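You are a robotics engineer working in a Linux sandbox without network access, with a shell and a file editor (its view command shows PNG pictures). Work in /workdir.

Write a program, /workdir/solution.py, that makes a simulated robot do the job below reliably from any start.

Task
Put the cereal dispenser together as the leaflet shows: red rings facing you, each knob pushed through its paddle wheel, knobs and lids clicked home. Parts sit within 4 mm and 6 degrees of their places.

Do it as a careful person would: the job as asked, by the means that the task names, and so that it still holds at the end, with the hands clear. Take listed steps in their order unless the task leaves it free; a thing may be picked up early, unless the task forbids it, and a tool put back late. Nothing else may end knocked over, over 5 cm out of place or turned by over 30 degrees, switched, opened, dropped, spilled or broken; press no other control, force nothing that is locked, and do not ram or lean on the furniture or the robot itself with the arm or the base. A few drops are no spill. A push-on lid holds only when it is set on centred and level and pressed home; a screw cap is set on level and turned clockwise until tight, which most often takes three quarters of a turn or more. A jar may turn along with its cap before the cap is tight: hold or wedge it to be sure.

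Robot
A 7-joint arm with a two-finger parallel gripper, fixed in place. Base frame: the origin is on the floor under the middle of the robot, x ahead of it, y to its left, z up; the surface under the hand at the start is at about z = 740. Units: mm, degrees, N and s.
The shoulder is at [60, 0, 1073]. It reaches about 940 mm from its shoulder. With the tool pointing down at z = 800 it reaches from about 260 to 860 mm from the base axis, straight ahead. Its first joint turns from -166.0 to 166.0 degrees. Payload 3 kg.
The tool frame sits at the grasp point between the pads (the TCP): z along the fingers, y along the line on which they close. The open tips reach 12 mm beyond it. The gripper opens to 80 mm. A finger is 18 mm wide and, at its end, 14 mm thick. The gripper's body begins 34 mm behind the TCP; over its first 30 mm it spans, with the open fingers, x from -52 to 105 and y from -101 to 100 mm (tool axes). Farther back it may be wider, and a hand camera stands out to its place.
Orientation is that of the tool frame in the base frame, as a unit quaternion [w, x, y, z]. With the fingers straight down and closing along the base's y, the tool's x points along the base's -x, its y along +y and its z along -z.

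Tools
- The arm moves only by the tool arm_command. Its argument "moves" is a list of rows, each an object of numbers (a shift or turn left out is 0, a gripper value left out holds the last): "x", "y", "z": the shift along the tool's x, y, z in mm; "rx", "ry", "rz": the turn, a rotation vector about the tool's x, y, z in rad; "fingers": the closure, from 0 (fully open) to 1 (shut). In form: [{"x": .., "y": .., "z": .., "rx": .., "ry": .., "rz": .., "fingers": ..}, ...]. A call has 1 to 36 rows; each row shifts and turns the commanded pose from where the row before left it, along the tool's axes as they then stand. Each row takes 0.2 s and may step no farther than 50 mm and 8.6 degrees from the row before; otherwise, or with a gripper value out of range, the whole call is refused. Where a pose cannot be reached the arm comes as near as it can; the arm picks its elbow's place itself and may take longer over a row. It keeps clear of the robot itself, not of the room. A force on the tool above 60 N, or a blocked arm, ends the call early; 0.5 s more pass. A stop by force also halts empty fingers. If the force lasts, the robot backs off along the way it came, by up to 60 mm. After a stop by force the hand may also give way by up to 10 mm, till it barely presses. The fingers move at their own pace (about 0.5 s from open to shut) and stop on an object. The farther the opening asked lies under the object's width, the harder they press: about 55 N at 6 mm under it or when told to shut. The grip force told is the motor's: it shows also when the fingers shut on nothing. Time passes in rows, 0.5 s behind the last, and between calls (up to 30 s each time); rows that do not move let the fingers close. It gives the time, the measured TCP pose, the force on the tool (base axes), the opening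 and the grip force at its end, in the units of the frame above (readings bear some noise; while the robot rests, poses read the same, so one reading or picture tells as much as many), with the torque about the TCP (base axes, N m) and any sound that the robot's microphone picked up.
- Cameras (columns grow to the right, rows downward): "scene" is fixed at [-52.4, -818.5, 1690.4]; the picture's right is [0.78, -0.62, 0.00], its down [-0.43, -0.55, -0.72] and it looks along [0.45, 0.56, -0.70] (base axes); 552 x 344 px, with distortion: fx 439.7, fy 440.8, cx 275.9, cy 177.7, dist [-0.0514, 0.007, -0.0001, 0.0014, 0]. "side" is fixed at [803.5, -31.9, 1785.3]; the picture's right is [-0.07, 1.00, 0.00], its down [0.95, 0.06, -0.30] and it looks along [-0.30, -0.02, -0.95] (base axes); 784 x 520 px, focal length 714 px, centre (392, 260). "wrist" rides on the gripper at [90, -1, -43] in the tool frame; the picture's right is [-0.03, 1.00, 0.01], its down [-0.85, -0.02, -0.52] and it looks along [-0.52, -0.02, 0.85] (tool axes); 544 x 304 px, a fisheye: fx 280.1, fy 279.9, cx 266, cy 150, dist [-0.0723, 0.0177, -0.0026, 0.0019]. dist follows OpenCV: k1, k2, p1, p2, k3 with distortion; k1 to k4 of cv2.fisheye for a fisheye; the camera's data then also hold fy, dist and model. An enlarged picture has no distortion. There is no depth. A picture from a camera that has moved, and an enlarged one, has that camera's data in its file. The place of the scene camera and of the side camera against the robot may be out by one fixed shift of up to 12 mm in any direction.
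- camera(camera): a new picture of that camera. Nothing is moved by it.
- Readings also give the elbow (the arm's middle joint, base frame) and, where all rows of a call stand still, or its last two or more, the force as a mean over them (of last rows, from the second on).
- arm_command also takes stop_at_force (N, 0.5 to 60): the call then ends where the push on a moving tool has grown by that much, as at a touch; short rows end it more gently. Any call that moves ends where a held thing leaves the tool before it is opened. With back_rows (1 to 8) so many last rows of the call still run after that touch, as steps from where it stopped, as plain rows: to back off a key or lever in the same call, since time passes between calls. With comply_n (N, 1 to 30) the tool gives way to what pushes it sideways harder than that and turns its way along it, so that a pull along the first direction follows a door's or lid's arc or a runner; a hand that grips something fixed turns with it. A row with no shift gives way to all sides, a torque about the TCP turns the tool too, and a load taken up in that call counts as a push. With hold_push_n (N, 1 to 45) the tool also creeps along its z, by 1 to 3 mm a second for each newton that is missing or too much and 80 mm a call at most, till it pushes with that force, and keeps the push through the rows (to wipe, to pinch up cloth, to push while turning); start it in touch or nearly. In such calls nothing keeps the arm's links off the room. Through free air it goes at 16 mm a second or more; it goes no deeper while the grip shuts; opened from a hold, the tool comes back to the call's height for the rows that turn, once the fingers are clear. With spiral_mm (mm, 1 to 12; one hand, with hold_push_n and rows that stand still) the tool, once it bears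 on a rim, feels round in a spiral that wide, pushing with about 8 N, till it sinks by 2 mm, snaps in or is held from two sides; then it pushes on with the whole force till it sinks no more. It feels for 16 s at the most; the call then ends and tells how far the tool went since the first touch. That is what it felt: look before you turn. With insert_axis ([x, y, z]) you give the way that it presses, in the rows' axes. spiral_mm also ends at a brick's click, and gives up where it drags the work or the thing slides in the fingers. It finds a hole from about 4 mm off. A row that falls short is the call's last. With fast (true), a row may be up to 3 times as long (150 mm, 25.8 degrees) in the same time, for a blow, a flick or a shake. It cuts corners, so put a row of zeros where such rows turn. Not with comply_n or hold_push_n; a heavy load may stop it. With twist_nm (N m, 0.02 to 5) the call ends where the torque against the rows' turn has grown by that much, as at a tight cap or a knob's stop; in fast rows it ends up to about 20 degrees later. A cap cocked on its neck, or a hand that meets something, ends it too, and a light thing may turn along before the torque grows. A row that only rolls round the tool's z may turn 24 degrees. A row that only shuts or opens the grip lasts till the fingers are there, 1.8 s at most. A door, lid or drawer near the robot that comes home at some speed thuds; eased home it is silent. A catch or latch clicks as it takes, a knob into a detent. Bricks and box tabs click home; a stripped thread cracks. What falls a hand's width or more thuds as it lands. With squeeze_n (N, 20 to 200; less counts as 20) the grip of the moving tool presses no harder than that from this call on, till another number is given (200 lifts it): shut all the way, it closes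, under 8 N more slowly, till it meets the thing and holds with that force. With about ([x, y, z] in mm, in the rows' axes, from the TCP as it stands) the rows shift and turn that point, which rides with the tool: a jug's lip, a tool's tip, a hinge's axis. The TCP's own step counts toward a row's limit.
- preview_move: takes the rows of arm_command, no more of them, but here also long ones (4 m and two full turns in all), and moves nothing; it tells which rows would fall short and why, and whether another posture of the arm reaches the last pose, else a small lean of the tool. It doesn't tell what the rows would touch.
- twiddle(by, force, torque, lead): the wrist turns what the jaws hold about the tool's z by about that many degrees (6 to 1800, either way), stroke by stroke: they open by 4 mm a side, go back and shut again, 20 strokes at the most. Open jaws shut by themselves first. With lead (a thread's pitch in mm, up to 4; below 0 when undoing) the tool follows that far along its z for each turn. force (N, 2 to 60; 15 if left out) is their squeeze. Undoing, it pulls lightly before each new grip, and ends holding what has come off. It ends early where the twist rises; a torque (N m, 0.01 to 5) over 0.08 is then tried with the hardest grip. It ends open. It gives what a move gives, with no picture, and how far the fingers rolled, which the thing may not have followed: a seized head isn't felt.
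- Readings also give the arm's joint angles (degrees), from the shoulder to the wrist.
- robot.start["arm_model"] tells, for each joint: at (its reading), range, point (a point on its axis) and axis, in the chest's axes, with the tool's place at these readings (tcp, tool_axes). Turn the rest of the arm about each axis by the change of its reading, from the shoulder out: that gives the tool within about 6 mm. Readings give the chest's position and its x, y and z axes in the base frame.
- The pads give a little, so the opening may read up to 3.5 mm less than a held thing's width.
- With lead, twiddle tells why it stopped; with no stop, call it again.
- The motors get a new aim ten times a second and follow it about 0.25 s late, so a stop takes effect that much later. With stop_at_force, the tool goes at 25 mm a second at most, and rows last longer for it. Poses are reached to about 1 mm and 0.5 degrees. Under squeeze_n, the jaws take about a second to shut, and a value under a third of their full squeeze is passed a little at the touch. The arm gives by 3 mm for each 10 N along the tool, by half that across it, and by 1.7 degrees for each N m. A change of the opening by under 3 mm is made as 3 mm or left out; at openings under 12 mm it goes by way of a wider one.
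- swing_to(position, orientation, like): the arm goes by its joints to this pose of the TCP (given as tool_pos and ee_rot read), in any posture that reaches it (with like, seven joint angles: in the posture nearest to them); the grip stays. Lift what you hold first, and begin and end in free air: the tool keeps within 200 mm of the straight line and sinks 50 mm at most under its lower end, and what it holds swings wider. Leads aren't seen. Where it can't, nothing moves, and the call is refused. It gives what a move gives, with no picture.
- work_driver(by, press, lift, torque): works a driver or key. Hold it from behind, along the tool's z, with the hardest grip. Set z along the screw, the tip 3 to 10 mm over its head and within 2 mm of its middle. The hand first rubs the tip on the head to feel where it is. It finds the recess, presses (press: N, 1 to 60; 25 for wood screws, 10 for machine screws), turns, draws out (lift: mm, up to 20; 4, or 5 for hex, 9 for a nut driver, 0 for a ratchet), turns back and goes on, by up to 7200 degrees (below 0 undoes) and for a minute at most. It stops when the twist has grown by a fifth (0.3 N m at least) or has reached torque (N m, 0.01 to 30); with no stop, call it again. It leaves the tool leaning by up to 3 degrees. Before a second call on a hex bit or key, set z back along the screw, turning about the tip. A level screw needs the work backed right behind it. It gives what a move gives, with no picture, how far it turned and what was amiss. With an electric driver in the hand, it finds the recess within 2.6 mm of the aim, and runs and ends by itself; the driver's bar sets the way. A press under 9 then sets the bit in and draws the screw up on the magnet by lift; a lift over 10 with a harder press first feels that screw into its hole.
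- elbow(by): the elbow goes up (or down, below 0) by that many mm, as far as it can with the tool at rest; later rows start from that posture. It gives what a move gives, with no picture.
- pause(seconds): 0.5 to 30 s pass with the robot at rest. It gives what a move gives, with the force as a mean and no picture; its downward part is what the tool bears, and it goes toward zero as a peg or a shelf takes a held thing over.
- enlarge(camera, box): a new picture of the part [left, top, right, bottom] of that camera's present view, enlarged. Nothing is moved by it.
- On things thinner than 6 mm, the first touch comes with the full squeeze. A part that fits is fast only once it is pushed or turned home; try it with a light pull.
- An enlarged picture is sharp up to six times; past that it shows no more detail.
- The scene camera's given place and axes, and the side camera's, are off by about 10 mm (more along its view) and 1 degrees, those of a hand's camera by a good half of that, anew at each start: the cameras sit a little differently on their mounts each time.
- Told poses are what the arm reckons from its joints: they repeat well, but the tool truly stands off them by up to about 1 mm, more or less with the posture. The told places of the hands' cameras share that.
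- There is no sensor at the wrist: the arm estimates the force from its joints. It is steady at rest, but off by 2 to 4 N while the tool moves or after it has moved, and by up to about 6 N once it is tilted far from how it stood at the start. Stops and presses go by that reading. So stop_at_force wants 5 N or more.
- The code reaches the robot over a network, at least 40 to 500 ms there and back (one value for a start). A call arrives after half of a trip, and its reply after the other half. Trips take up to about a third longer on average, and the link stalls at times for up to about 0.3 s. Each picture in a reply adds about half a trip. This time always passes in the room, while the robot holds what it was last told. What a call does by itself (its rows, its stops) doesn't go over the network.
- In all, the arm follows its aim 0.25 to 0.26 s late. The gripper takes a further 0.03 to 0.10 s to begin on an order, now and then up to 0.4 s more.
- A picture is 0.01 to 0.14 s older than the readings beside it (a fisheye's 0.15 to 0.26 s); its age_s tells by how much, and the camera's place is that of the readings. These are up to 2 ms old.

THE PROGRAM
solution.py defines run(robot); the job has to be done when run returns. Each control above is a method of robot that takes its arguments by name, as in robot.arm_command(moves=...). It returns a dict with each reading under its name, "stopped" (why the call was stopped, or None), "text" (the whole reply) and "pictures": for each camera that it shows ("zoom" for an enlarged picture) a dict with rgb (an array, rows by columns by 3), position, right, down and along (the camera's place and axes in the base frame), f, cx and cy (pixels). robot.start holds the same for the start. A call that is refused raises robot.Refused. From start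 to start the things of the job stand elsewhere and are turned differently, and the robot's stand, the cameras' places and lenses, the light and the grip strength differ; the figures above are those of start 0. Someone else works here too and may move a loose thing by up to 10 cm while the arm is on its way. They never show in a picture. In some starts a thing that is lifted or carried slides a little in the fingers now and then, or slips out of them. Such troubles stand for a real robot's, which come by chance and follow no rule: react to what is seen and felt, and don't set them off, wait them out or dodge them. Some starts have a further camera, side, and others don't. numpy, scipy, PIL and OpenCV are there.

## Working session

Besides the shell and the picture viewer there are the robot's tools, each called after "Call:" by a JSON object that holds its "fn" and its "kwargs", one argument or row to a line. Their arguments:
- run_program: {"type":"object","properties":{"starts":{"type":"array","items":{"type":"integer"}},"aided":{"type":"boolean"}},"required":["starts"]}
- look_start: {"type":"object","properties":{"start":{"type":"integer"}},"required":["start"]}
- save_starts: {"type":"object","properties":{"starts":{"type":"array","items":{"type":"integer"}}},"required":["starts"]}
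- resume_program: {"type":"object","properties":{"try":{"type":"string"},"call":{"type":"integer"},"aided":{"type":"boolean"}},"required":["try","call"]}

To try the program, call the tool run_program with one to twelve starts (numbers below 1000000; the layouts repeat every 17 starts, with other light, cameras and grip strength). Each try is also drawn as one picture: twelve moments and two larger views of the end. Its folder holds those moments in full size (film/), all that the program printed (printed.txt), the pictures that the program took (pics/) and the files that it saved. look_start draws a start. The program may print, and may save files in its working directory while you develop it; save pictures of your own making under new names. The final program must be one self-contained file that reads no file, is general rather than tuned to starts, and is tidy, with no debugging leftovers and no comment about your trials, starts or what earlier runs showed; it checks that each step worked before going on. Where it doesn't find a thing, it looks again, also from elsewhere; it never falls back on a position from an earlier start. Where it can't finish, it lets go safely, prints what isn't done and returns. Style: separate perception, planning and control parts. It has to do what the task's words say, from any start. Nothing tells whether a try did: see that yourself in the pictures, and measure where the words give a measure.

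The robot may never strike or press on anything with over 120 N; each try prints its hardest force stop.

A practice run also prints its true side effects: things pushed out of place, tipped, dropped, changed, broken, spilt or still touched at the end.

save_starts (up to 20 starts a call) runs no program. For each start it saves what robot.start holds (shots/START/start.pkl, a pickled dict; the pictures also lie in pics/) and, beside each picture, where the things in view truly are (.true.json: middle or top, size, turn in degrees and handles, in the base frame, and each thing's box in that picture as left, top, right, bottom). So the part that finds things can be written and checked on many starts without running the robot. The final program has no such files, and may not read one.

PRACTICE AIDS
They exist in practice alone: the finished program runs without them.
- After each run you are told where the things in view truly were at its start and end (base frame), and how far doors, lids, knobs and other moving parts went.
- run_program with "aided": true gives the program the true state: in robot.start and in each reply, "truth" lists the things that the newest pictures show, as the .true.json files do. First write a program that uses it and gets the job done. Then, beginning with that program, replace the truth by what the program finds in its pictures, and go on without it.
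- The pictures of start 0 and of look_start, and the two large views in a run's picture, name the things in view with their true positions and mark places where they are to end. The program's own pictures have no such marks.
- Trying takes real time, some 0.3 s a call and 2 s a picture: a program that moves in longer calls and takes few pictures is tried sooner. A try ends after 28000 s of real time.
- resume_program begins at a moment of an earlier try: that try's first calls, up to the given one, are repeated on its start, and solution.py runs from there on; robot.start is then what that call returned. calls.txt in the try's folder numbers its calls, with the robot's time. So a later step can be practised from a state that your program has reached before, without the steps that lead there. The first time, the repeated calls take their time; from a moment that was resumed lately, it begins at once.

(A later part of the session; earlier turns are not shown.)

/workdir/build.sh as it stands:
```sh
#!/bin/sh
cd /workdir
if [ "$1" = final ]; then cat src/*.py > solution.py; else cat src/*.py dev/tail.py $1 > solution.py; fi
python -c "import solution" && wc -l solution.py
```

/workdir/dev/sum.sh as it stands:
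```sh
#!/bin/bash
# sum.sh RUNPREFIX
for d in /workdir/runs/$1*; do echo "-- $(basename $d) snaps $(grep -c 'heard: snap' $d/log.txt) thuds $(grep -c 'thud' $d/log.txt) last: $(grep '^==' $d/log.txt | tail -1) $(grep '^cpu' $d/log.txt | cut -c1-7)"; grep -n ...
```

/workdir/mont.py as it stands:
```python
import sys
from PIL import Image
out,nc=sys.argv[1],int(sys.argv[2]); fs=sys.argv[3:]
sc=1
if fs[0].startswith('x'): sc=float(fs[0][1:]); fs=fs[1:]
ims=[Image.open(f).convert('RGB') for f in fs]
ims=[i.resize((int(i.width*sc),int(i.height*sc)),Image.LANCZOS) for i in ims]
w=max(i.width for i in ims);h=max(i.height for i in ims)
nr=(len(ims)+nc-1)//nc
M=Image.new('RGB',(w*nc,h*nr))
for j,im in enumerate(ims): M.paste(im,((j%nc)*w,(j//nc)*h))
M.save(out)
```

Call:
{"fn": "resume_program", "kwargs": {
  "try": "052_start121",
  "call": 402
}}

```text
start 121: the program ran to its end; ended at 1294 s after 320 calls; force stops 0; side effects: none; picture: runs/054_start121/film.png
truly, at the start (base frame, mm): dispenser stand middle [522.0, 242.0, 798.0], turned -83.0 degrees; crumb tray middle [356.0, 185.0, 746.0], turned -75.0 degrees; chute middle [314.0, 401.0, 768.0], turned -46.0 degrees; paddle wheel middle [410.0, 512.0, 768.0], turned 103.0 degrees; clear hopper middle [528.0, 498.0, 808.0], turned -2.0 degrees; chute middle [272.0, 537.0, 768.0], turned -119.0 degrees; paddle wheel middle [430.0, 429.0, 768.0], turned 103.0 degrees; clear hopper middle [555.0, 626.0, 808.0], turned 8.0 degrees; wing knob middle [412.0, 38.0, 744.0], turned -35.0 degrees; square lid middle [569.0, 31.0, 754.0], turned -91.0 degrees; wing knob middle [409.0, -62.0, 744.0], turned -85.0 degrees; square lid middle [524.0, -146.0, 754.0], turned -113.0 degrees; thumb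 nut middle [457.0, -266.0, 745.0], turned -49.0 degrees
truly, at the end (base frame, mm): dispenser stand middle [523.0, 242.0, 798.0], turned -83.0 degrees; crumb tray middle [511.0, 241.0, 763.0], turned -83.0 degrees; chute middle [533.0, 183.0, 870.0], turned -83.0 degrees; paddle wheel middle [519.0, 301.0, 888.0], turned 97.0 degrees; clear hopper middle [532.0, 184.0, 967.0], turned 7.0 degrees; chute middle [518.0, 301.0, 870.0], turned -83.0 degrees; paddle wheel middle [534.0, 183.0, 888.0], turned 97.0 degrees; clear hopper middle [518.0, 300.0, 967.0], turned -83.0 degrees; wing knob middle [513.0, 181.0, 888.0], turned -83.0 degrees; square lid middle [532.0, 184.0, 1049.0], turned -83.0 degrees; wing knob middle [498.0, 299.0, 888.0], turned -83.0 degrees; square lid middle [518.0, 300.0, 1049.0], turned -83.0 degrees
The dispenser is put together.
```

```bash
cd /workdir && dev/sum.sh 054 && ./build.sh && cp -r src old/src_055
```

```text
-- 054_start121 snaps 4 thuds 0 last: == lid -1 cpu 41.
2034 solution.py
```

Call:
{"fn": "run_program", "kwargs": {
  "starts": [144,145,146,147,148,149,150,151,152,153]
}}

```text
start 144: the program ran to its end; ended at 1977 s after 1063 calls; force stops 0; side effects: none; picture: runs/055_start144/film.png
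truly, at the start (base frame, mm): dispenser stand middle [564.0, 233.0, 793.0], turned -81.0 degrees; crumb tray middle [381.0, 252.0, 741.0], turned -86.0 degrees; chute middle [273.0, 449.0, 764.0], turned -77.0 degrees; paddle wheel middle [395.0, 522.0, 764.0], turned 97.0 degrees; clear hopper middle [759.0, 535.0, 804.0], turned -175.0 degrees; chute middle [336.0, 637.0, 764.0], turned -81.0 degrees; paddle wheel middle [405.0, 437.0, 764.0], turned 97.0 degrees; clear hopper middle [526.0, 621.0, 804.0], turned -4.0 degrees; wing knob middle [403.0, 80.0, 740.0], turned -41.0 degrees; square lid middle [670.0, 3.0, 750.0], turned 98.0 degrees; wing knob middle [477.0, 11.0, 740.0], turned -63.0 degrees; square lid middle [532.0, -50.0, 750.0], turned -133.0 degrees; wheel rest middle [400.0, 479.0, 739.0], turned -83.0 degrees
truly, at the end (base frame, mm): dispenser stand middle [580.0, 230.0, 793.0], turned -74.0 degrees; crumb tray middle [569.0, 226.0, 759.0], turned -74.0 degrees; chute middle [600.0, 173.0, 865.0], turned -74.0 degrees; paddle wheel middle [601.0, 173.0, 883.0], turned 106.0 degrees; clear hopper middle [565.0, 289.0, 962.0], turned 18.0 degrees; chute middle [566.0, 288.0, 865.0], turned -72.0 degrees; paddle wheel middle [567.0, 289.0, 883.0], turned 108.0 degrees; clear hopper middle [600.0, 173.0, 962.0], turned -74.0 degrees; wing knob middle [581.0, 167.0, 883.0], turned -74.0 degrees; square lid middle [600.0, 173.0, 1044.0], turned -164.0 degrees; wing knob middle [547.0, 282.0, 883.0], turned -72.0 degrees; square lid middle [565.0, 289.0, 1044.0], turned -72.0 degrees
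Setback: the knob does not click home.
Setback: the wing knob is not where it was.
Setback: the hopper is not in its place.
Setback: the chute is not where it was.
Setback: the chute is not where it was.
Setback: the chute is not where it was.
The dispenser is put together.

start 145: the program ran to its end; ended at 1010 s after 677 calls; force stops 0; side effects: none; picture: runs/055_start145/film.png
truly, at the start (base frame, mm): dispenser stand middle [550.0, 95.0, 803.0], turned -78.0 degrees; crumb tray middle [375.0, 49.0, 758.0], turned -78.0 degrees; chute middle [339.0, 261.0, 777.0], turned -64.0 degrees; paddle wheel middle [433.0, 368.0, 778.0], turned 101.0 degrees; clear hopper middle [624.0, 310.0, 813.0], turned 162.0 degrees; chute middle [323.0, 428.0, 777.0], turned -83.0 degrees; paddle wheel middle [448.0, 295.0, 778.0], turned 101.0 degrees; clear hopper middle [552.0, 430.0, 813.0], turned 84.0 degrees; wing knob middle [414.0, -93.0, 757.0], turned -87.0 degrees; square lid middle [551.0, -104.0, 765.0], turned -21.0 degrees; wing knob middle [373.0, -164.0, 757.0], turned -82.0 degrees; square lid middle [442.0, -252.0, 765.0], turned 54.0 degrees; wheel rest middle [440.0, 331.0, 756.0], turned -79.0 degrees
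truly, at the end (base frame, mm): dispenser stand middle [552.0, 95.0, 803.0], turned -78.0 degrees; crumb tray middle [542.0, 93.0, 773.0], turned -78.0 degrees; chute middle [565.0, 44.0, 866.0], turned -78.0 degrees; paddle wheel middle [543.0, 147.0, 882.0], turned 102.0 degrees; clear hopper middle [565.0, 43.0, 951.0], turned 102.0 degrees; chute middle [542.0, 146.0, 866.0], turned -78.0 degrees; paddle wheel middle [566.0, 44.0, 882.0], turned -78.0 degrees; clear hopper middle [542.0, 147.0, 951.0], turned 12.0 degrees; wing knob middle [526.0, 143.0, 882.0], turned -78.0 degrees; square lid middle [565.0, 43.0, 1023.0], turned 102.0 degrees; wing knob middle [549.0, 40.0, 882.0], turned -78.0 degrees; square lid middle [542.0, 147.0, 1023.0], turned 102.0 degrees
Setback: the crumb tray slipped out of the fingers.
Setback: the crumb tray is not where it was.
The dispenser is put together.

start 146: the program ran to its end; ended at 694 s after 467 calls; force stops 0; side effects: none; picture: runs/055_start146/film.png
truly, at the start (base frame, mm): dispenser stand middle [672.0, 229.0, 803.0], turned -121.0 degrees; crumb tray middle [440.0, 262.0, 753.0], turned -64.0 degrees; chute middle [497.0, 478.0, 774.0], turned -92.0 degrees; paddle wheel middle [566.0, 562.0, 774.0], turned 135.0 degrees; clear hopper middle [436.0, 633.0, 813.0], turned -60.0 degrees; chute middle [364.0, 477.0, 774.0], turned -76.0 degrees; paddle wheel middle [625.0, 504.0, 774.0], turned -44.0 degrees; clear hopper middle [737.0, 494.0, 813.0], turned 84.0 degrees; wing knob middle [479.0, 69.0, 752.0], turned -94.0 degrees; square lid middle [746.0, -14.0, 761.0], turned -18.0 degrees; wing knob middle [582.0, -26.0, 752.0], turned -100.0 degrees; square lid middle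 [509.0, -117.0, 761.0], turned 160.0 degrees
truly, at the end (base frame, mm): dispenser stand middle [679.0, 225.0, 803.0], turned -119.0 degrees; crumb tray middle [670.0, 231.0, 769.0], turned -119.0 degrees; chute middle [710.0, 274.0, 872.0], turned -119.0 degrees; paddle wheel middle [654.0, 172.0, 890.0], turned 59.0 degrees; clear hopper middle [653.0, 172.0, 966.0], turned -121.0 degrees; chute middle [653.0, 173.0, 872.0], turned -121.0 degrees; paddle wheel middle [711.0, 274.0, 890.0], turned 61.0 degrees; clear hopper middle [710.0, 274.0, 966.0], turned -29.0 degrees; wing knob middle [694.0, 283.0, 890.0], turned -119.0 degrees; square lid middle [653.0, 172.0, 1045.0], turned 59.0 degrees; wing knob middle [637.0, 183.0, 890.0], turned -121.0 degrees; square lid middle [710.0, 274.0, 1045.0], turned -118.0 degrees
The dispenser is put together.

start 147: the program ran to its end; ended at 919 s after 591 calls; force stops 0; side effects: none; picture: runs/055_start147/film.png
truly, at the start (base frame, mm): dispenser stand middle [654.0, -87.0, 791.0], turned -86.0 degrees; crumb tray middle [463.0, -18.0, 742.0], turned -104.0 degrees; chute middle [443.0, 167.0, 763.0], turned -98.0 degrees; paddle wheel middle [601.0, 260.0, 763.0], turned 66.0 degrees; clear hopper middle [777.0, 115.0, 801.0], turned 108.0 degrees; chute middle [504.0, 295.0, 763.0], turned -111.0 degrees; paddle wheel middle [568.0, 187.0, 763.0], turned 66.0 degrees; clear hopper middle [713.0, 281.0, 801.0], turned -100.0 degrees; wing knob middle [410.0, -167.0, 741.0], turned -64.0 degrees; square lid middle [626.0, -339.0, 750.0], turned 95.0 degrees; wing knob middle [494.0, -295.0, 741.0], turned -96.0 degrees; square lid middle [468.0, -388.0, 750.0], turned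 155.0 degrees; wheel rest middle [585.0, 224.0, 739.0], turned -114.0 degrees
truly, at the end (base frame, mm): dispenser stand middle [654.0, -87.0, 791.0], turned -86.0 degrees; crumb tray middle [643.0, -89.0, 758.0], turned -86.0 degrees; chute middle [660.0, -143.0, 859.0], turned -86.0 degrees; paddle wheel middle [651.0, -30.0, 876.0], turned 94.0 degrees; clear hopper middle [660.0, -143.0, 950.0], turned 94.0 degrees; chute middle [651.0, -31.0, 859.0], turned -86.0 degrees; paddle wheel middle [661.0, -143.0, 876.0], turned -86.0 degrees; clear hopper middle [650.0, -31.0, 950.0], turned -176.0 degrees; wing knob middle [633.0, -32.0, 876.0], turned -86.0 degrees; square lid middle [660.0, -143.0, 1028.0], turned 94.0 degrees; wing knob middle [642.0, -145.0, 876.0], turned -86.0 degrees; square lid middle [650.0, -31.0, 1028.0], turned -85.0 degrees
Setback: the chute slipped out of the fingers.
The dispenser is put together.

start 148: the program ran to its end; ended at 750 s after 499 calls; force stops 0; side effects: none; picture: runs/055_start148/film.png
truly, at the start (base frame, mm): dispenser stand middle [665.0, 16.0, 806.0], turned -83.0 degrees; crumb tray middle [488.0, 37.0, 759.0], turned -77.0 degrees; chute middle [409.0, 233.0, 779.0], turned -78.0 degrees; paddle wheel middle [515.0, 359.0, 779.0], turned -87.0 degrees; clear hopper middle [780.0, 222.0, 815.0], turned 30.0 degrees; chute middle [387.0, 397.0, 779.0], turned -97.0 degrees; paddle wheel middle [515.0, 282.0, 779.0], turned 89.0 degrees; clear hopper middle [695.0, 367.0, 815.0], turned 156.0 degrees; wing knob middle [446.0, -146.0, 758.0], turned -89.0 degrees; square lid middle [614.0, -189.0, 766.0], turned 47.0 degrees; wing knob middle [428.0, -233.0, 758.0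], turned -102.0 degrees; square lid middle [422.0, -346.0, 766.0], turned 171.0 degrees
truly, at the end (base frame, mm): dispenser stand middle [665.0, 16.0, 806.0], turned -83.0 degrees; crumb tray middle [654.0, 16.0, 774.0], turned -83.0 degrees; chute middle [673.0, -38.0, 871.0], turned -83.0 degrees; paddle wheel middle [674.0, -38.0, 887.0], turned 97.0 degrees; clear hopper middle [672.0, -38.0, 959.0], turned 7.0 degrees; chute middle [661.0, 71.0, 871.0], turned -83.0 degrees; paddle wheel middle [662.0, 71.0, 887.0], turned -83.0 degrees; clear hopper middle [660.0, 70.0, 959.0], turned 97.0 degrees; wing knob middle [643.0, 68.0, 888.0], turned -83.0 degrees; square lid middle [660.0, 70.0, 1034.0], turned 97.0 degrees; wing knob middle [656.0, -40.0, 888.0], turned -83.0 degrees; square lid middle [672.0, -38.0, 1034.0], turned -82.0 degrees
Setback: the lid slipped out of the fingers.
The dispenser is put together.

start 149: the program ran to its end; ended at 779 s after 509 calls; force stops 0; side effects: none; picture: runs/055_start149/film.png
truly, at the start (base frame, mm): dispenser stand middle [594.0, 79.0, 796.0], turned -95.0 degrees; crumb tray middle [415.0, 160.0, 746.0], turned -106.0 degrees; chute middle [381.0, 323.0, 768.0], turned -76.0 degrees; paddle wheel middle [546.0, 411.0, 768.0], turned 59.0 degrees; clear hopper middle [695.0, 354.0, 806.0], turned -107.0 degrees; chute middle [429.0, 454.0, 768.0], turned -70.0 degrees; paddle wheel middle [505.0, 342.0, 768.0], turned 59.0 degrees; clear hopper middle [695.0, 492.0, 806.0], turned -22.0 degrees; wing knob middle [428.0, -49.0, 745.0], turned -55.0 degrees; square lid middle [616.0, -175.0, 755.0], turned -155.0 degrees; wing knob middle [405.0, -146.0, 745.0],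 turned -82.0 degrees; square lid middle [420.0, -243.0, 755.0], turned 22.0 degrees; leaflet middle [834.0, -177.0, 866.0], turned -94.0 degrees
truly, at the end (base frame, mm): dispenser stand middle [598.0, 79.0, 796.0], turned -95.0 degrees; crumb tray middle [587.0, 81.0, 763.0], turned 85.0 degrees; chute middle [595.0, 22.0, 864.0], turned -96.0 degrees; paddle wheel middle [606.0, 135.0, 881.0], turned 84.0 degrees; clear hopper middle [595.0, 21.0, 956.0], turned -96.0 degrees; chute middle [606.0, 135.0, 864.0], turned -96.0 degrees; paddle wheel middle [595.0, 22.0, 881.0], turned 84.0 degrees; clear hopper middle [606.0, 134.0, 956.0], turned -96.0 degrees; wing knob middle [577.0, 24.0, 881.0], turned -96.0 degrees; square lid middle [595.0, 21.0, 1033.0], turned -96.0 degrees; wing knob middle [587.0, 137.0, 881.0], turned -96.0 degrees; square lid middle [606.0, 134.0, 1033.0], turned 84.0 degrees
The dispenser is put together.

start 150: the program ran to its end; ended at 831 s after 547 calls; force stops 0; side effects: none; picture: runs/055_start150/film.png
truly, at the start (base frame, mm): dispenser stand middle [779.0, 70.0, 792.0], turned 107.0 degrees; crumb tray middle [591.0, 107.0, 746.0], turned -70.0 degrees; chute middle [468.0, 296.0, 766.0], turned -93.0 degrees; paddle wheel middle [576.0, 376.0, 766.0], turned 84.0 degrees; clear hopper middle [765.0, 296.0, 802.0], turned -28.0 degrees; chute middle [446.0, 381.0, 766.0], turned -128.0 degrees; paddle wheel middle [568.0, 300.0, 766.0], turned -97.0 degrees; clear hopper middle [749.0, 452.0, 802.0], turned 29.0 degrees; wing knob middle [569.0, -49.0, 745.0], turned -90.0 degrees; square lid middle [825.0, -150.0, 754.0], turned -71.0 degrees; wing knob middle [588.0, -152.0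, 745.0], turned -78.0 degrees; square lid middle [699.0, -138.0, 754.0], turned -68.0 degrees; wheel rest middle [572.0, 338.0, 744.0], turned -96.0 degrees
truly, at the end (base frame, mm): dispenser stand middle [780.0, 71.0, 792.0], turned -73.0 degrees; crumb tray middle [770.0, 67.0, 761.0], turned -73.0 degrees; chute middle [798.0, 20.0, 857.0], turned -73.0 degrees; paddle wheel middle [799.0, 21.0, 873.0], turned -73.0 degrees; clear hopper middle [799.0, 20.0, 943.0], turned -73.0 degrees; chute middle [767.0, 122.0, 857.0], turned -73.0 degrees; paddle wheel middle [767.0, 123.0, 873.0], turned 107.0 degrees; clear hopper middle [767.0, 122.0, 943.0], turned -73.0 degrees; wing knob middle [750.0, 117.0, 873.0], turned -73.0 degrees; square lid middle [799.0, 20.0, 1016.0], turned -164.0 degrees; wing knob middle [781.0, 15.0, 873.0], turned -73.0 degrees; square lid middle [767.0, 122.0, 1016.0], turned 17.0 degrees
Setback: the lid does not click home.
The dispenser is put together.

start 151: the program ran to its end; ended at 962 s after 562 calls; force stops 0; side effects: none; picture: runs/055_start151/film.png
truly, at the start (base frame, mm): dispenser stand middle [521.0, 123.0, 803.0], turned 99.0 degrees; crumb tray middle [364.0, 135.0, 758.0], turned -85.0 degrees; chute middle [352.0, 370.0, 778.0], turned -66.0 degrees; paddle wheel middle [452.0, 414.0, 778.0], turned -101.0 degrees; clear hopper middle [559.0, 398.0, 812.0], turned -69.0 degrees; chute middle [343.0, 496.0, 778.0], turned -54.0 degrees; paddle wheel middle [437.0, 341.0, 778.0], turned 75.0 degrees; clear hopper middle [501.0, 535.0, 812.0], turned 89.0 degrees; wing knob middle [340.0, -6.0, 757.0], turned -71.0 degrees; square lid middle [545.0, -145.0, 765.0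], turned -49.0 degrees; wing knob middle [393.0, -105.0, 757.0], turned -108.0 degrees; square lid middle [387.0, -227.0, 765.0], turned -131.0 degrees; leaflet middle [799.0, -68.0, 891.0], turned -88.0 degrees; thumb nut middle [438.0, -318.0, 758.0], turned -45.0 degrees
truly, at the end (base frame, mm): dispenser stand middle [522.0, 123.0, 803.0], turned -81.0 degrees; crumb tray middle [513.0, 122.0, 773.0], turned -81.0 degrees; chute middle [533.0, 71.0, 866.0], turned -81.0 degrees; paddle wheel middle [517.0, 175.0, 881.0], turned -81.0 degrees; clear hopper middle [515.0, 174.0, 950.0], turned -171.0 degrees; chute middle [516.0, 175.0, 866.0], turned -81.0 degrees; paddle wheel middle [534.0, 72.0, 881.0], turned -81.0 degrees; clear hopper middle [532.0, 72.0, 950.0], turned 9.0 degrees; wing knob middle [516.0, 69.0, 882.0], turned -81.0 degrees; square lid middle [515.0, 174.0, 1022.0], turned 9.0 degrees; wing knob middle [499.0, 172.0, 882.0], turned -81.0 degrees; square lid middle [532.0, 72.0, 1022.0], turned -81.0 degrees
The dispenser is put together.

start 152: the program ran to its end; ended at 847 s after 489 calls; force stops 0; side effects: none; picture: runs/055_start152/film.png
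truly, at the start (base frame, mm): dispenser stand middle [562.0, -120.0, 802.0], turned -98.0 degrees; crumb tray middle [391.0, -66.0, 750.0], turned -91.0 degrees; chute middle [360.0, 114.0, 773.0], turned -103.0 degrees; paddle wheel middle [520.0, 216.0, 773.0], turned -125.0 degrees; clear hopper middle [655.0, 152.0, 813.0], turned -97.0 degrees; chute middle [381.0, 244.0, 773.0], turned -91.0 degrees; paddle wheel middle [469.0, 146.0, 773.0], turned -125.0 degrees; clear hopper middle [704.0, 284.0, 813.0], turned -23.0 degrees; wing knob middle [368.0, -232.0, 749.0], turned -102.0 degrees; square lid middle [563.0, -384.0, 758.0], turned 169.0 degrees; wing knob middle [406.0, -310.0, 749.0], turned -90.0 degrees; square lid middle [359.0, -407.0, 758.0], turned -94.0 degrees; wheel rest middle [495.0, 181.0, 747.0], turned -126.0 degrees
truly, at the end (base frame, mm): dispenser stand middle [565.0, -121.0, 802.0], turned -98.0 degrees; crumb tray middle [553.0, -120.0, 767.0], turned -98.0 degrees; chute middle [576.0, -61.0, 875.0], turned -98.0 degrees; paddle wheel middle [577.0, -61.0, 893.0], turned -98.0 degrees; clear hopper middle [559.0, -182.0, 973.0], turned -97.0 degrees; chute middle [559.0, -181.0, 875.0], turned -97.0 degrees; paddle wheel middle [560.0, -181.0, 893.0], turned 83.0 degrees; clear hopper middle [575.0, -61.0, 973.0], turned -98.0 degrees; wing knob middle [557.0, -59.0, 894.0], turned -98.0 degrees; square lid middle [559.0, -182.0, 1056.0], turned 173.0 degrees; wing knob middle [540.0, -179.0, 894.0], turned -97.0 degrees; square lid middle [575.0, -61.0, 1056.0], turned -8.0 degrees
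The dispenser is put together.

start 153: the program ran to its end; ended at 795 s after 512 calls; force stops 0; side effects: none; picture: runs/055_start153/film.png
truly, at the start (base frame, mm): dispenser stand middle [599.0, -103.0, 798.0], turned -96.0 degrees; crumb tray middle [417.0, -48.0, 749.0], turned 80.0 degrees; chute middle [417.0, 179.0, 770.0], turned -95.0 degrees; paddle wheel middle [549.0, 245.0, 770.0], turned 87.0 degrees; clear hopper middle [658.0, 156.0, 808.0], turned -23.0 degrees; chute middle [461.0, 256.0, 770.0], turned -74.0 degrees; paddle wheel middle [544.0, 165.0, 770.0], turned 87.0 degrees; clear hopper middle [669.0, 302.0, 808.0], turned 43.0 degrees; wing knob middle [389.0, -242.0, 748.0], turned -118.0 degrees; square lid middle [595.0, -340.0, 757.0], turned -96.0 degrees; wing knob middle [317.0, -316.0, 748.0], turned -92.0 degrees; square lid middle [425.0, -344.0, 757.0], turned -105.0 degrees; wheel rest middle [547.0, 205.0, 746.0], turned -93.0 degrees
truly, at the end (base frame, mm): dispenser stand middle [600.0, -103.0, 798.0], turned -96.0 degrees; crumb tray middle [590.0, -102.0, 765.0], turned 84.0 degrees; chute middle [610.0, -47.0, 865.0], turned -96.0 degrees; paddle wheel middle [611.0, -47.0, 882.0], turned 84.0 degrees; clear hopper middle [598.0, -158.0, 956.0], turned -7.0 degrees; chute middle [597.0, -159.0, 865.0], turned -97.0 degrees; paddle wheel middle [598.0, -159.0, 882.0], turned 83.0 degrees; clear hopper middle [609.0, -48.0, 956.0], turned -96.0 degrees; wing knob middle [591.0, -45.0, 882.0], turned -96.0 degrees; square lid middle [598.0, -158.0, 1033.0], turned -7.0 degrees; wing knob middle [579.0, -157.0, 882.0], turned -97.0 degrees; square lid middle [609.0, -48.0, 1033.0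], turned -6.0 degrees
Setback: the lid is not where it was.
The dispenser is put together.
```

```bash
cd /workdir && dev/sum.sh 055 8 | cut -c1-120; n=$(grep -n '^!!' runs/055_start144/log.txt | head -1 | cut -d: -f1); sed -n "$((n-24)),$((n+12))p" runs/055_start144/log.txt | grep -v 'travel\|swing' | cut -c1-170
```

```text
-- 055_start144 snaps 4 thuds 1 last: == lid -1 cpu 193
307:install/fit_knob the knob does not click home
350:pick/sight the wing knob is not where it was
502:install the hopper is not in its place
583:!! REFUSED swing_to {'position': array([ 538.4,  326.4, 1078.2]), 'orientation': array([ 0.4, -0.1,  0.9, 
592:bring/sight the chute is not where it was
641:bring/sight the chute is not where it was
690:bring/sight the chute is not where it was
-- 055_start145 snaps 4 thuds 1 last: == lid -1 cpu 122
65:!! REFUSED swing_to {'position': array([ 323.1,  -74.7, 1037.8]), 'orientation': array([-0. ,  0.6,  0.8,  
69:!! REFUSED swing_to {'position': array([ 323.1,  -74.7, 1037.8]), 'orientation': array([-0. ,  0.6,  0.8,  
87:creep/check_hold the crumb tray slipped out of the fingers
140:!! REFUSED swing_to {'position': array([ 322.4,  -74.4, 1037.8]), 'orientation': array([-0. ,  0.6,  0.8, 
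144:!! REFUSED swing_to {'position': array([ 322.4,  -74.4, 1037.8]), 'orientation': array([-0. ,  0.6,  0.8, 
156:pick/sight the crumb tray is not where it was
212:!! REFUSED swing_to {'position': array([ 322.3,  -74.2, 1037.8]), 'orientation': array([-0. ,  0.6,  0.8, 
216:!! REFUSED swing_to {'position': array([ 322.3,  -74.2, 1037.8]), 'orientation': array([-0. ,  0.6,  0.8, 
-- 055_start146 snaps 4 thuds 0 last: == lid -1 cpu 72.
-- 055_start147 snaps 4 thuds 0 last: == lid -1 cpu 96.
137:back_off/check_hold the chute slipped out of the fingers
-- 055_start148 snaps 4 thuds 1 last: == lid -1 cpu 79.
368:swing/check_hold the lid slipped out of the fingers
-- 055_start149 snaps 4 thuds 0 last: == lid -1 cpu 75.
-- 055_start150 snaps 4 thuds 0 last: == lid -1 cpu 82.
404:install/fit_lid the lid does not click home
-- 055_start151 snaps 4 thuds 0 last: == lid -1 cpu 86.
-- 055_start152 snaps 4 thuds 0 last: == lid -1 cpu 75.
-- 055_start153 snaps 4 thuds 0 last: == lid -1 cpu 80.
378:pick/sight the lid is not where it was
    o77 wing knob sup 0.74 [ 0.6 -0.3  0.3  0.   0.   0. ] at [273.6 450.  741.6] 33.7
  365 t619 fetch/pick arm_c  [274.8, 451.6, 831.5] F [-1.0, -0.7, 0.3] w 55.8  
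  366 t622 pick/creep arm_c stop8 [275.4, 452.0, 787.2] F [-1.1, -0.3, -0.9] w 55.8  
    o78 wing knob sup 0.76 [0.2 0.1 0.3 0.  0.  0. ] at [273.7 450.2 741.9] 33.7
  369 t627 fetch/pick arm_c stop8 [275.7, 452.2, 747.4] F [0.7, -2.4, -1.4] w 55.8  
  370 t629 fetch/pick arm_c  [275.7, 452.0, 747.4] F [0.8, -2.3, -1.5] w 44.1  
  371 t630 pick/back_off arm_c  [275.8, 451.5, 792.6] F [-0.3, -0.9, -2.0] w 44.1  
    o79 chute sup 0.67 [ 0.5  0.  -0.2  0.   0.  -0. ] at [576.6 173.7 833.8] 9.4
    o80 wing knob* sup 0.73 [-0.3 -0.1  0.8  0.1 -0.2  0. ] at [561.5  95.1 938.5] 9.2
    o81 wing knob* sup 0.73 [-0.3 -0.1  0.8  0.1 -0.3  0. ] at [561.4  95.1 938.5] 9.2
  377 t639 install/fit_knob arm_c  [457.0, 154.3, 935.5] F [0.5, -1.8, -1.5] w 44.1  
  378 t642 hold_at/creep arm_c stop8 [466.0, 155.3, 890.7] F [0.0, 0.4, -2.2] w 44.1  
    o82 wing knob* sup 0.75 [ 0.   0.  -0.1 -0.2 -0.2 -0. ] at [462.8 154.8 884.6] 9.3
    o83 wing knob* sup 0.75 [-0.   0.  -0.1 -0.3 -0.3 -0.1] at [462.7 154.8 884.6] 9.3
  381 t646 hold_at/creep arm_c stop8 [465.9, 155.4, 890.8] F [-0.1, 0.6, -2.3] w 44.1  
  382 t648 install/fit_knob arm_c stop6 [478.7, 157.7, 890.2] F [-3.4, -2.4, 0.2] w 43.7  stopped in row 9: the force on the tool changed by as much as was asked; th
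  383 t660 install/fit_knob arm_c hold6 spir4 [485.0, 164.6, 892.7] F [-2.5, -1.5, -1.6] w 43.7  the tool went since the first touch: [5.5, 6.7, 2.4] | stopped in row 4: 
  384 t662 install/fit_knob arm_c stop6 [485.2, 164.4, 892.5] F [-1.6, -0.1, 0.0] w 43.7  stopped in row 3: the force on the tool changed by as much as was asked; th
  385 t671 install/fit_knob arm_c hold6 spir4 [491.6, 169.1, 894.1] F [-1.7, -1.9, -0.4] w 43.7  the tool went since the first touch: [4.9, 4.1, 1.4] | stopped in row 4: 
  386 t672 install/fit_knob arm_c stop6 [491.8, 169.3, 894.5] F [-2.7, -0.8, -0.3] w 43.7  stopped in row 3: the force on the tool changed by as much as was asked; th
  387 t685 install/fit_knob arm_c hold6 spir4 [497.7, 175.1, 898.2] F [-1.6, -1.9, -2.5] w 43.7  the tool went since the first touch: [4.6, 5.2, 3.3] | stopped in row 4: 
  388 t688 install/fit_knob arm_c  [463.5, 169.9, 897.6] F [1.1, -1.4, -0.5] w 43.7  
!! SETBACK install/fit_knob the knob does not click home
  389 t689 empty_hand/back_off arm_c  [463.0, 169.5, 942.2] F [0.2, -1.4, -1.2] w 43.7  
    o84 wing knob* sup 0.75 [ 0.   0.   1.9  0.2 -1.6 -0. ] at [273.2 450.2 799.8] 33.6
    o85 wing knob* sup 0.77 [ 0.   0.   2.   0.2 -2.1 -0.1] at [273.1 450.2 799.8] 33.6
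  394 t701 put_down/creep arm_c stop8 [276.3, 451.9, 780.4] F [-1.5, -0.8, -0.9] w 43.7  
  395 t704 empty_hand/put_down arm_c stop9 [276.5, 452.6, 749.6] F [-0.3, -0.8, -0.2] w 43.7  stopped in row 13: the force on the tool changed by as much as was asked; t
  396 t706 put_down/release arm_c  [276.5, 452.5, 749.5] F [0.3, -0.2, -0.2] w 55.8  
  397 t707 put_down/back_off arm_c  [275.3, 451.2, 789.5] F [-0.1, 0.6, -2.6] w 55.8  
  398 t711 empty_hand arm_c  [275.5, 451.6, 992.5] F [-0.8, -1.4, -0.9] w 55.8  
  399 t712 take_stock/find_stand_again arm_c  [275.4, 451.7, 992.4] F [-0.7, -1.2, -0.8] w 79.6  
```

```bash
cd /workdir && sed -n '/^  383 /p' runs/055_start144/log.txt; grep -n 'paddle wheel sup\|^==\|^!! S\|chute sup\|stand sup' runs/055_start144/log.txt | sed -n '20,80p' | cut -c1-120; python mont.py /tmp/m.png 3 x0.55 runs/055_start144/o079.jpg runs/055_start144/o083.jpg runs/055_start144/o086.jpg
```

```text
  383 t660 install/fit_knob arm_c hold6 spir4 [485.0, 164.6, 892.7] F [-2.5, -1.5, -1.6] w 43.7  the tool went since the first touch: [5.5, 6.7, 2.4] | stopped in row 4: it sank and bears again, or is held from two sides; the c
164:    o44 chute sup 0.84 [-0.5 -0.1 -0.6  0.   0.  -0.1] at [576.1 173.6 834. ] 9.4
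179:    o49 paddle wheel sup 0.79 [-0.4 -0.  -0.6 -0.  -0.1  0.1] at [575.7 173.5 883.6] 9.5
180:== paddle wheel 1
183:    o50 paddle wheel sup 0.77 [ 0.1 -0.2 -0.2  0.   0.   0.1] at [404.3 436.7 764.9] 6.8
186:    o51 paddle wheel sup 0.81 [ 0.   0.1 -0.2  0.   0.  -0.1] at [404.3 436.8 764.7] 6.8
192:    o52 chute sup 0.81 [-0.1  0.3 -0.8  0.   0.   0.6] at [556.7 292.1 833.9] 10.1
207:    o57 paddle wheel sup 0.76 [ 0.4 -0.2 -0.6 -0.   0.1  0. ] at [557.1 292.  883.4] 10.1
208:== wing knob 1
243:    o66 chute sup 0.72 [ 0.3 -0.1  0.1  0.   0.   0. ] at [557. 292. 834.] 10.1
258:== wing knob -1
292:    o79 chute sup 0.67 [ 0.5  0.  -0.2  0.   0.  -0. ] at [576.6 173.7 833.8] 9.4
307:!! SETBACK install/fit_knob the knob does not click home
320:    o86 stand sup 0.47 [0.3 0.2 0.  0.  0.  0.1] at [579.8 230.2 732.8] 16.1
343:== wing knob -1
350:!! SETBACK pick/sight the wing knob is not where it was
355:    o99 stand sup 0.47 [ 0.3  0.1  0.   0.   0.  -0. ] at [579.6 230.1 732.8] 16.1
390:== wing knob -1
402:    o114 chute sup 0.78 [ 0.4 -0.3  0.8  0.   0.  -0. ] at [599.4 173.1 834.1] 16.0
417:== hopper -1
431:    o121 chute sup 0.84 [-0.  -0.2 -0.5  0.   0.   0.1] at [599.4 173.  833.6] 16.1
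447:== hopper 1
458:    o129 chute sup 0.96 [-0.2 -0.1  0.   0.   0.  -0.6] at [565.7 288.4 833.6] 16.2
502:!! SETBACK install the hopper is not in its place
507:    o146 stand sup 0.47 [ 0.2  0.2  0.   0.   0.  -0.1] at [579.3 229.9 732.8] 16.1
542:== hopper 1
591:    o164 chute sup 0.00 [-0. -0. -0.  0.  0. -0.] at [565.4 288.2 833.6] 16.1
592:!! SETBACK bring/sight the chute is not where it was
606:    o167 stand sup 0.46 [0.3 0.4 0.  0.  0.  0. ] at [579.3 230.1 732.8] 16.0
626:== hopper 1
640:    o177 chute sup 0.00 [ 0. -0.  0.  0.  0.  0.] at [565.5 288.5 833.6] 16.1
641:!! SETBACK bring/sight the chute is not where it was
655:    o180 stand sup 0.48 [0.2 0.4 0.  0.  0.  0. ] at [579.  230.1 732.8] 16.0
675:== hopper 1
689:    o190 chute sup 0.00 [ 0.  0. -0.  0.  0. -0.] at [565.2 288.5 833.6] 16.1
690:!! SETBACK bring/sight the chute is not where it was
704:    o193 stand sup 0.46 [ 0.2  0.3  0.   0.   0.  -0.1] at [579.4 230.4 732.8] 16.0
724:== hopper 1
765:    o209 chute sup 0.91 [-0.3 -0.4  0.   0.   0.   0.3] at [565.3 288.3 833.6] 16.3
785:== lid 1
817:== lid -1
```

View /tmp/m.png

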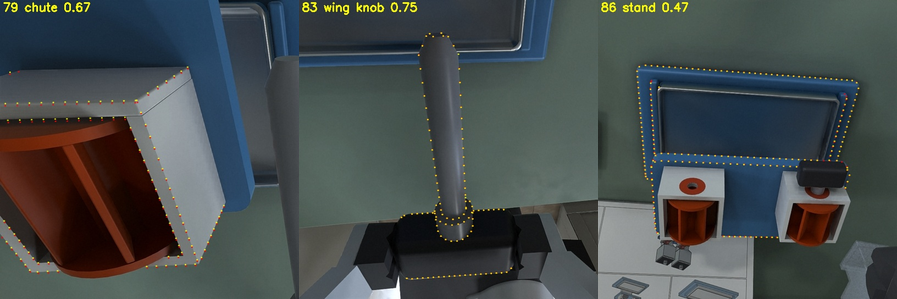

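```bash
cd /workdir && sed -n '459,502p;585,591p' runs/055_start144/log.txt | grep -v 'travel\|swing' | sed 's/stopped in row/row/; s/the force on the tool changed.*/force/; s/the tool went since the first touch//' | cut -c1-150; for d in runs/03[1-9]* runs/04* runs/05*; do [ -f $d/log.txt ] && awk -v n=$(basename $d) '/fit_knob arm_c hold6/{print n, $0}' $d/log.txt; done | sed 's/install.fit_knob arm_c hold6 spir4//; s/the tool went since the first touch//' | cut -c1-150 | head -20
```

```text
    o130 hopper* sup 0.58 [ 0.2 -0.  -0.5 -0.2  0.1  0.1] at [529.7 359.4 944.7] -73.2
    o131 hopper* sup 0.69 [ 8.2  0.2  4.   0.2 12.1 -0.3] at [498.3 348.9 938.4] -72.9
  590 t1052 lower/creep arm_c stop8 [547.2, 328.7, 1064.0] F [1.5, 0.0, -1.8] w 3.1  
  591 t1054 hold_at/creep arm_c stop8 [547.2, 328.6, 1046.5] F [1.7, 0.6, -1.2] w 3.1  
    o132 hopper* sup 0.32 [ 0.1  0.1  0.2  0.1  0.2 -0. ] at [565.4 289.3 905.1] -73.6
    o133 hopper* sup 0.46 [ 1.9  0.3  0.5  0.3  1.5 -0. ] at [561.2 287.9 903.8] -73.8
  594 t1057 hold_at/creep arm_c stop8 [547.7, 328.6, 1048.2] F [0.7, 0.7, -1.2] w 3.1  
  595 t1058 lower/set_in arm_c  [547.7, 328.5, 1046.6] F [1.0, 1.8, -0.2] w 3.1  
  596 t1060 lower/set_in arm_c stop12 comp3 [547.5, 330.2, 1039.7] F [1.0, 0.2, 1.6] w 3.1  row 6: force
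  597 t1078 lower/set_in arm_c hold12 spir4 [546.2, 328.0, 1038.1] F [1.5, 0.0, 6.8] w 3.1  : [-1.6, -2.1, -1.6]
  598 t1079 lower/set_in pause  [546.2, 328.0, 1038.1] F [1.5, 1.0, 7.4] w 3.1  
    o134 hopper* sup 0.70 [-0.2 -0.2  0.1  0.4  0.   0. ] at [568.3 287.1 896.3] -70.2
    o135 hopper* sup 0.68 [ 5.2 -0.2  5.4  0.7 10.8 -0.3] at [542.8 276.8 890.2] -69.8
  600 t1081 fit_hopper/lower arm_c  [545.3, 328.0, 1044.0] F [0.2, -0.5, -2.5] w 3.1  
  601 t1082 hold_at/creep arm_c stop8 [547.2, 328.4, 1044.3] F [0.8, 0.9, -3.5] w 3.1  
    o136 hopper* sup 0.72 [ 0.   0.3  0.1 -0.3 -0.1 -0.1] at [564.4 290.7 900.9] -73.1
    o137 hopper* sup 0.71 [ 1.6  0.3  1.1 -0.3  2.2 -0.2] at [558.6 288.7 899.1] -73.0
  604 t1085 hold_at/creep arm_c stop8 [547.2, 328.9, 1043.8] F [1.0, 0.7, -2.9] w 3.1  
  605 t1086 lower/set_in arm_c  [547.1, 328.1, 1042.2] F [0.4, 0.2, -2.0] w 3.1  
  606 t1088 lower/set_in arm_c stop12 comp3 [546.9, 329.6, 1039.3] F [-0.2, 0.4, 1.0] w 3.1  row 5: force
  607 t1105 lower/set_in arm_c hold12 spir4 [547.4, 332.2, 1038.0] F [-3.8, -1.3, 8.4] w 3.1  : [0.7, 2.4, -1.2]
  608 t1107 lower/set_in pause  [547.6, 332.0, 1038.1] F [-3.1, -1.2, 8.7] w 3.1  
    o138 hopper* sup 0.29 [-1.1 -0.3 -0.   0.8 -0.4  0. ] at [568.2 290.  896.9] -70.2
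    o139 hopper* sup 0.69 [ 2.8 -0.3  4.1  0.9  7.7  0. ] at [548.8 282.6 892.2] -70.1
  610 t1109 fit_hopper/lower arm_c  [547.8, 332.3, 1044.6] F [1.6, 1.4, -3.5] w 3.1  
  611 t1110 hold_at/creep arm_c stop8 [547.4, 328.8, 1048.9] F [-0.4, 0.3, -0.3] w 3.1  
    o140 hopper* sup 0.62 [-0.3  0.4  0.2 -0.7 -0.1 -0.1] at [567.9 293.1 901.3] -73.1
    o141 hopper* sup 0.64 [-0.4  0.5  0.  -0.7 -0.6 -0.1] at [568.8 293.4 901.6] -73.1
  614 t1113 hold_at/creep arm_c stop8 [546.5, 327.4, 1053.5] F [1.1, 0.9, -2.2] w 3.1  
  615 t1114 lower/set_in arm_c  [546.9, 327.5, 1051.8] F [1.8, 0.4, -2.2] w 3.1  
  616 t1116 lower/set_in arm_c stop12 comp3 [546.4, 328.6, 1037.3] F [1.3, 1.9, 4.0] w 3.1  
  617 t1118 fit_hopper/release arm_c  [546.3, 328.4, 1037.2] F [1.1, 1.5, -0.5] w 17.2  
  618 t1120 install/back_off arm_c  [520.1, 319.7, 1063.6] F [2.4, 0.9, -0.9] w 17.2  
  621 t1124 install arm_c  [519.9, 320.6, 1110.7] F [2.3, 0.7, -0.9] w 80.0  
    o142 hopper sup 0.14 [ 1.6  0.  -0.9 -2.3 -0.6  0.7] at [567.2 288.8 888.7] 16.9
    o143 hopper sup 0.31 [-2.2  0.7  3.4 -2.   0.1  0.2] at [563.4 288.5 893. ] 16.4
    o144 hopper sup 0.29 [-0.6 -1.1 -1.9  0.5  0.5  0. ] at [565.4 287.2 887.7] 16.2
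    o145 hopper sup 0.35 [-1.6  4.2 -2.1  0.6 -0.5 -0.9] at [563.  291.9 887.5] 15.2
!! SETBACK install the hopper is not in its place
    o164 chute sup 0.00 [-0. -0. -0.  0.  0. -0.] at [565.4 288.2 833.6] 16.1
055_start144   383 t660  [485.0, 164.6, 892.7] F [-2.5, -1.5, -1.6] w 43.7  : [5.5, 6.7, 2.4] | stopped in row 4: it sank and bears again, or is held 
055_start144   385 t671  [491.6, 169.1, 894.1] F [-1.7, -1.9, -0.4] w 43.7  : [4.9, 4.1, 1.4] | stopped in row 4: it sank and bears again, or is held 
055_start144   387 t685  [497.7, 175.1, 898.2] F [-1.6, -1.9, -2.5] w 43.7  : [4.6, 5.2, 3.3] | stopped in row 4: it sank and bears again, or is held 
055_start148   330 t499  [630.2, -43.2, 900.4] F [-0.1, -0.9, 0.0] w 39.7  : [1.0, 0.2, 0.9] | heard: snap | stopped in row 4: it sank and bears again
```

```bash
cd /workdir && python mont.py /tmp/m.png 4 x0.5 runs/055_start144/o{129,130,131,133,134,135,143,164}.jpg; sed -n '447,457p' runs/055_start144/log.txt | cut -c1-130
```

```text
== hopper 1
  574 t1024 fetch/pick arm_c  [586.9, 215.4, 1100.0] F [-1.6, -0.4, -1.4] w 80.0  
  575 t1027 travel/swing swing  [715.8, 503.5, 947.7] F [2.6, -0.4, -0.9] w 80.0  
    o127 hopper sup 0.80 [ 0.  -0.  -0.7  0.   0.   0.2] at [757.6 535.  731.9] 5.1
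  579 t1030 fetch/pick arm_c  [715.9, 503.4, 947.8] F [1.9, -1.1, -0.9] w 17.2  
  580 t1033 pick/creep arm_c stop8 [716.0, 503.5, 902.1] F [0.9, 0.2, 0.3] w 17.2  
    o128 hopper sup 0.68 [-0.1 -0.2 -0.1  0.   0.  -0.3] at [757.6 534.8 731.8] 4.7
  583 t1039 fetch/pick arm_c stop8 [715.1, 520.0, 864.9] F [1.5, -1.6, -0.7] w 17.2  
  584 t1040 fetch/pick arm_c  [715.2, 519.9, 864.8] F [0.8, -2.2, 0.0] w 3.1  
  585 t1041 pick/back_off arm_c  [715.1, 519.2, 909.1] F [1.0, -1.4, -1.7] w 3.1  
  586 t1045 travel/swing swing  [507.3, 397.4, 1077.3] F [-0.2, -0.6, -0.9] w 3.1  
```

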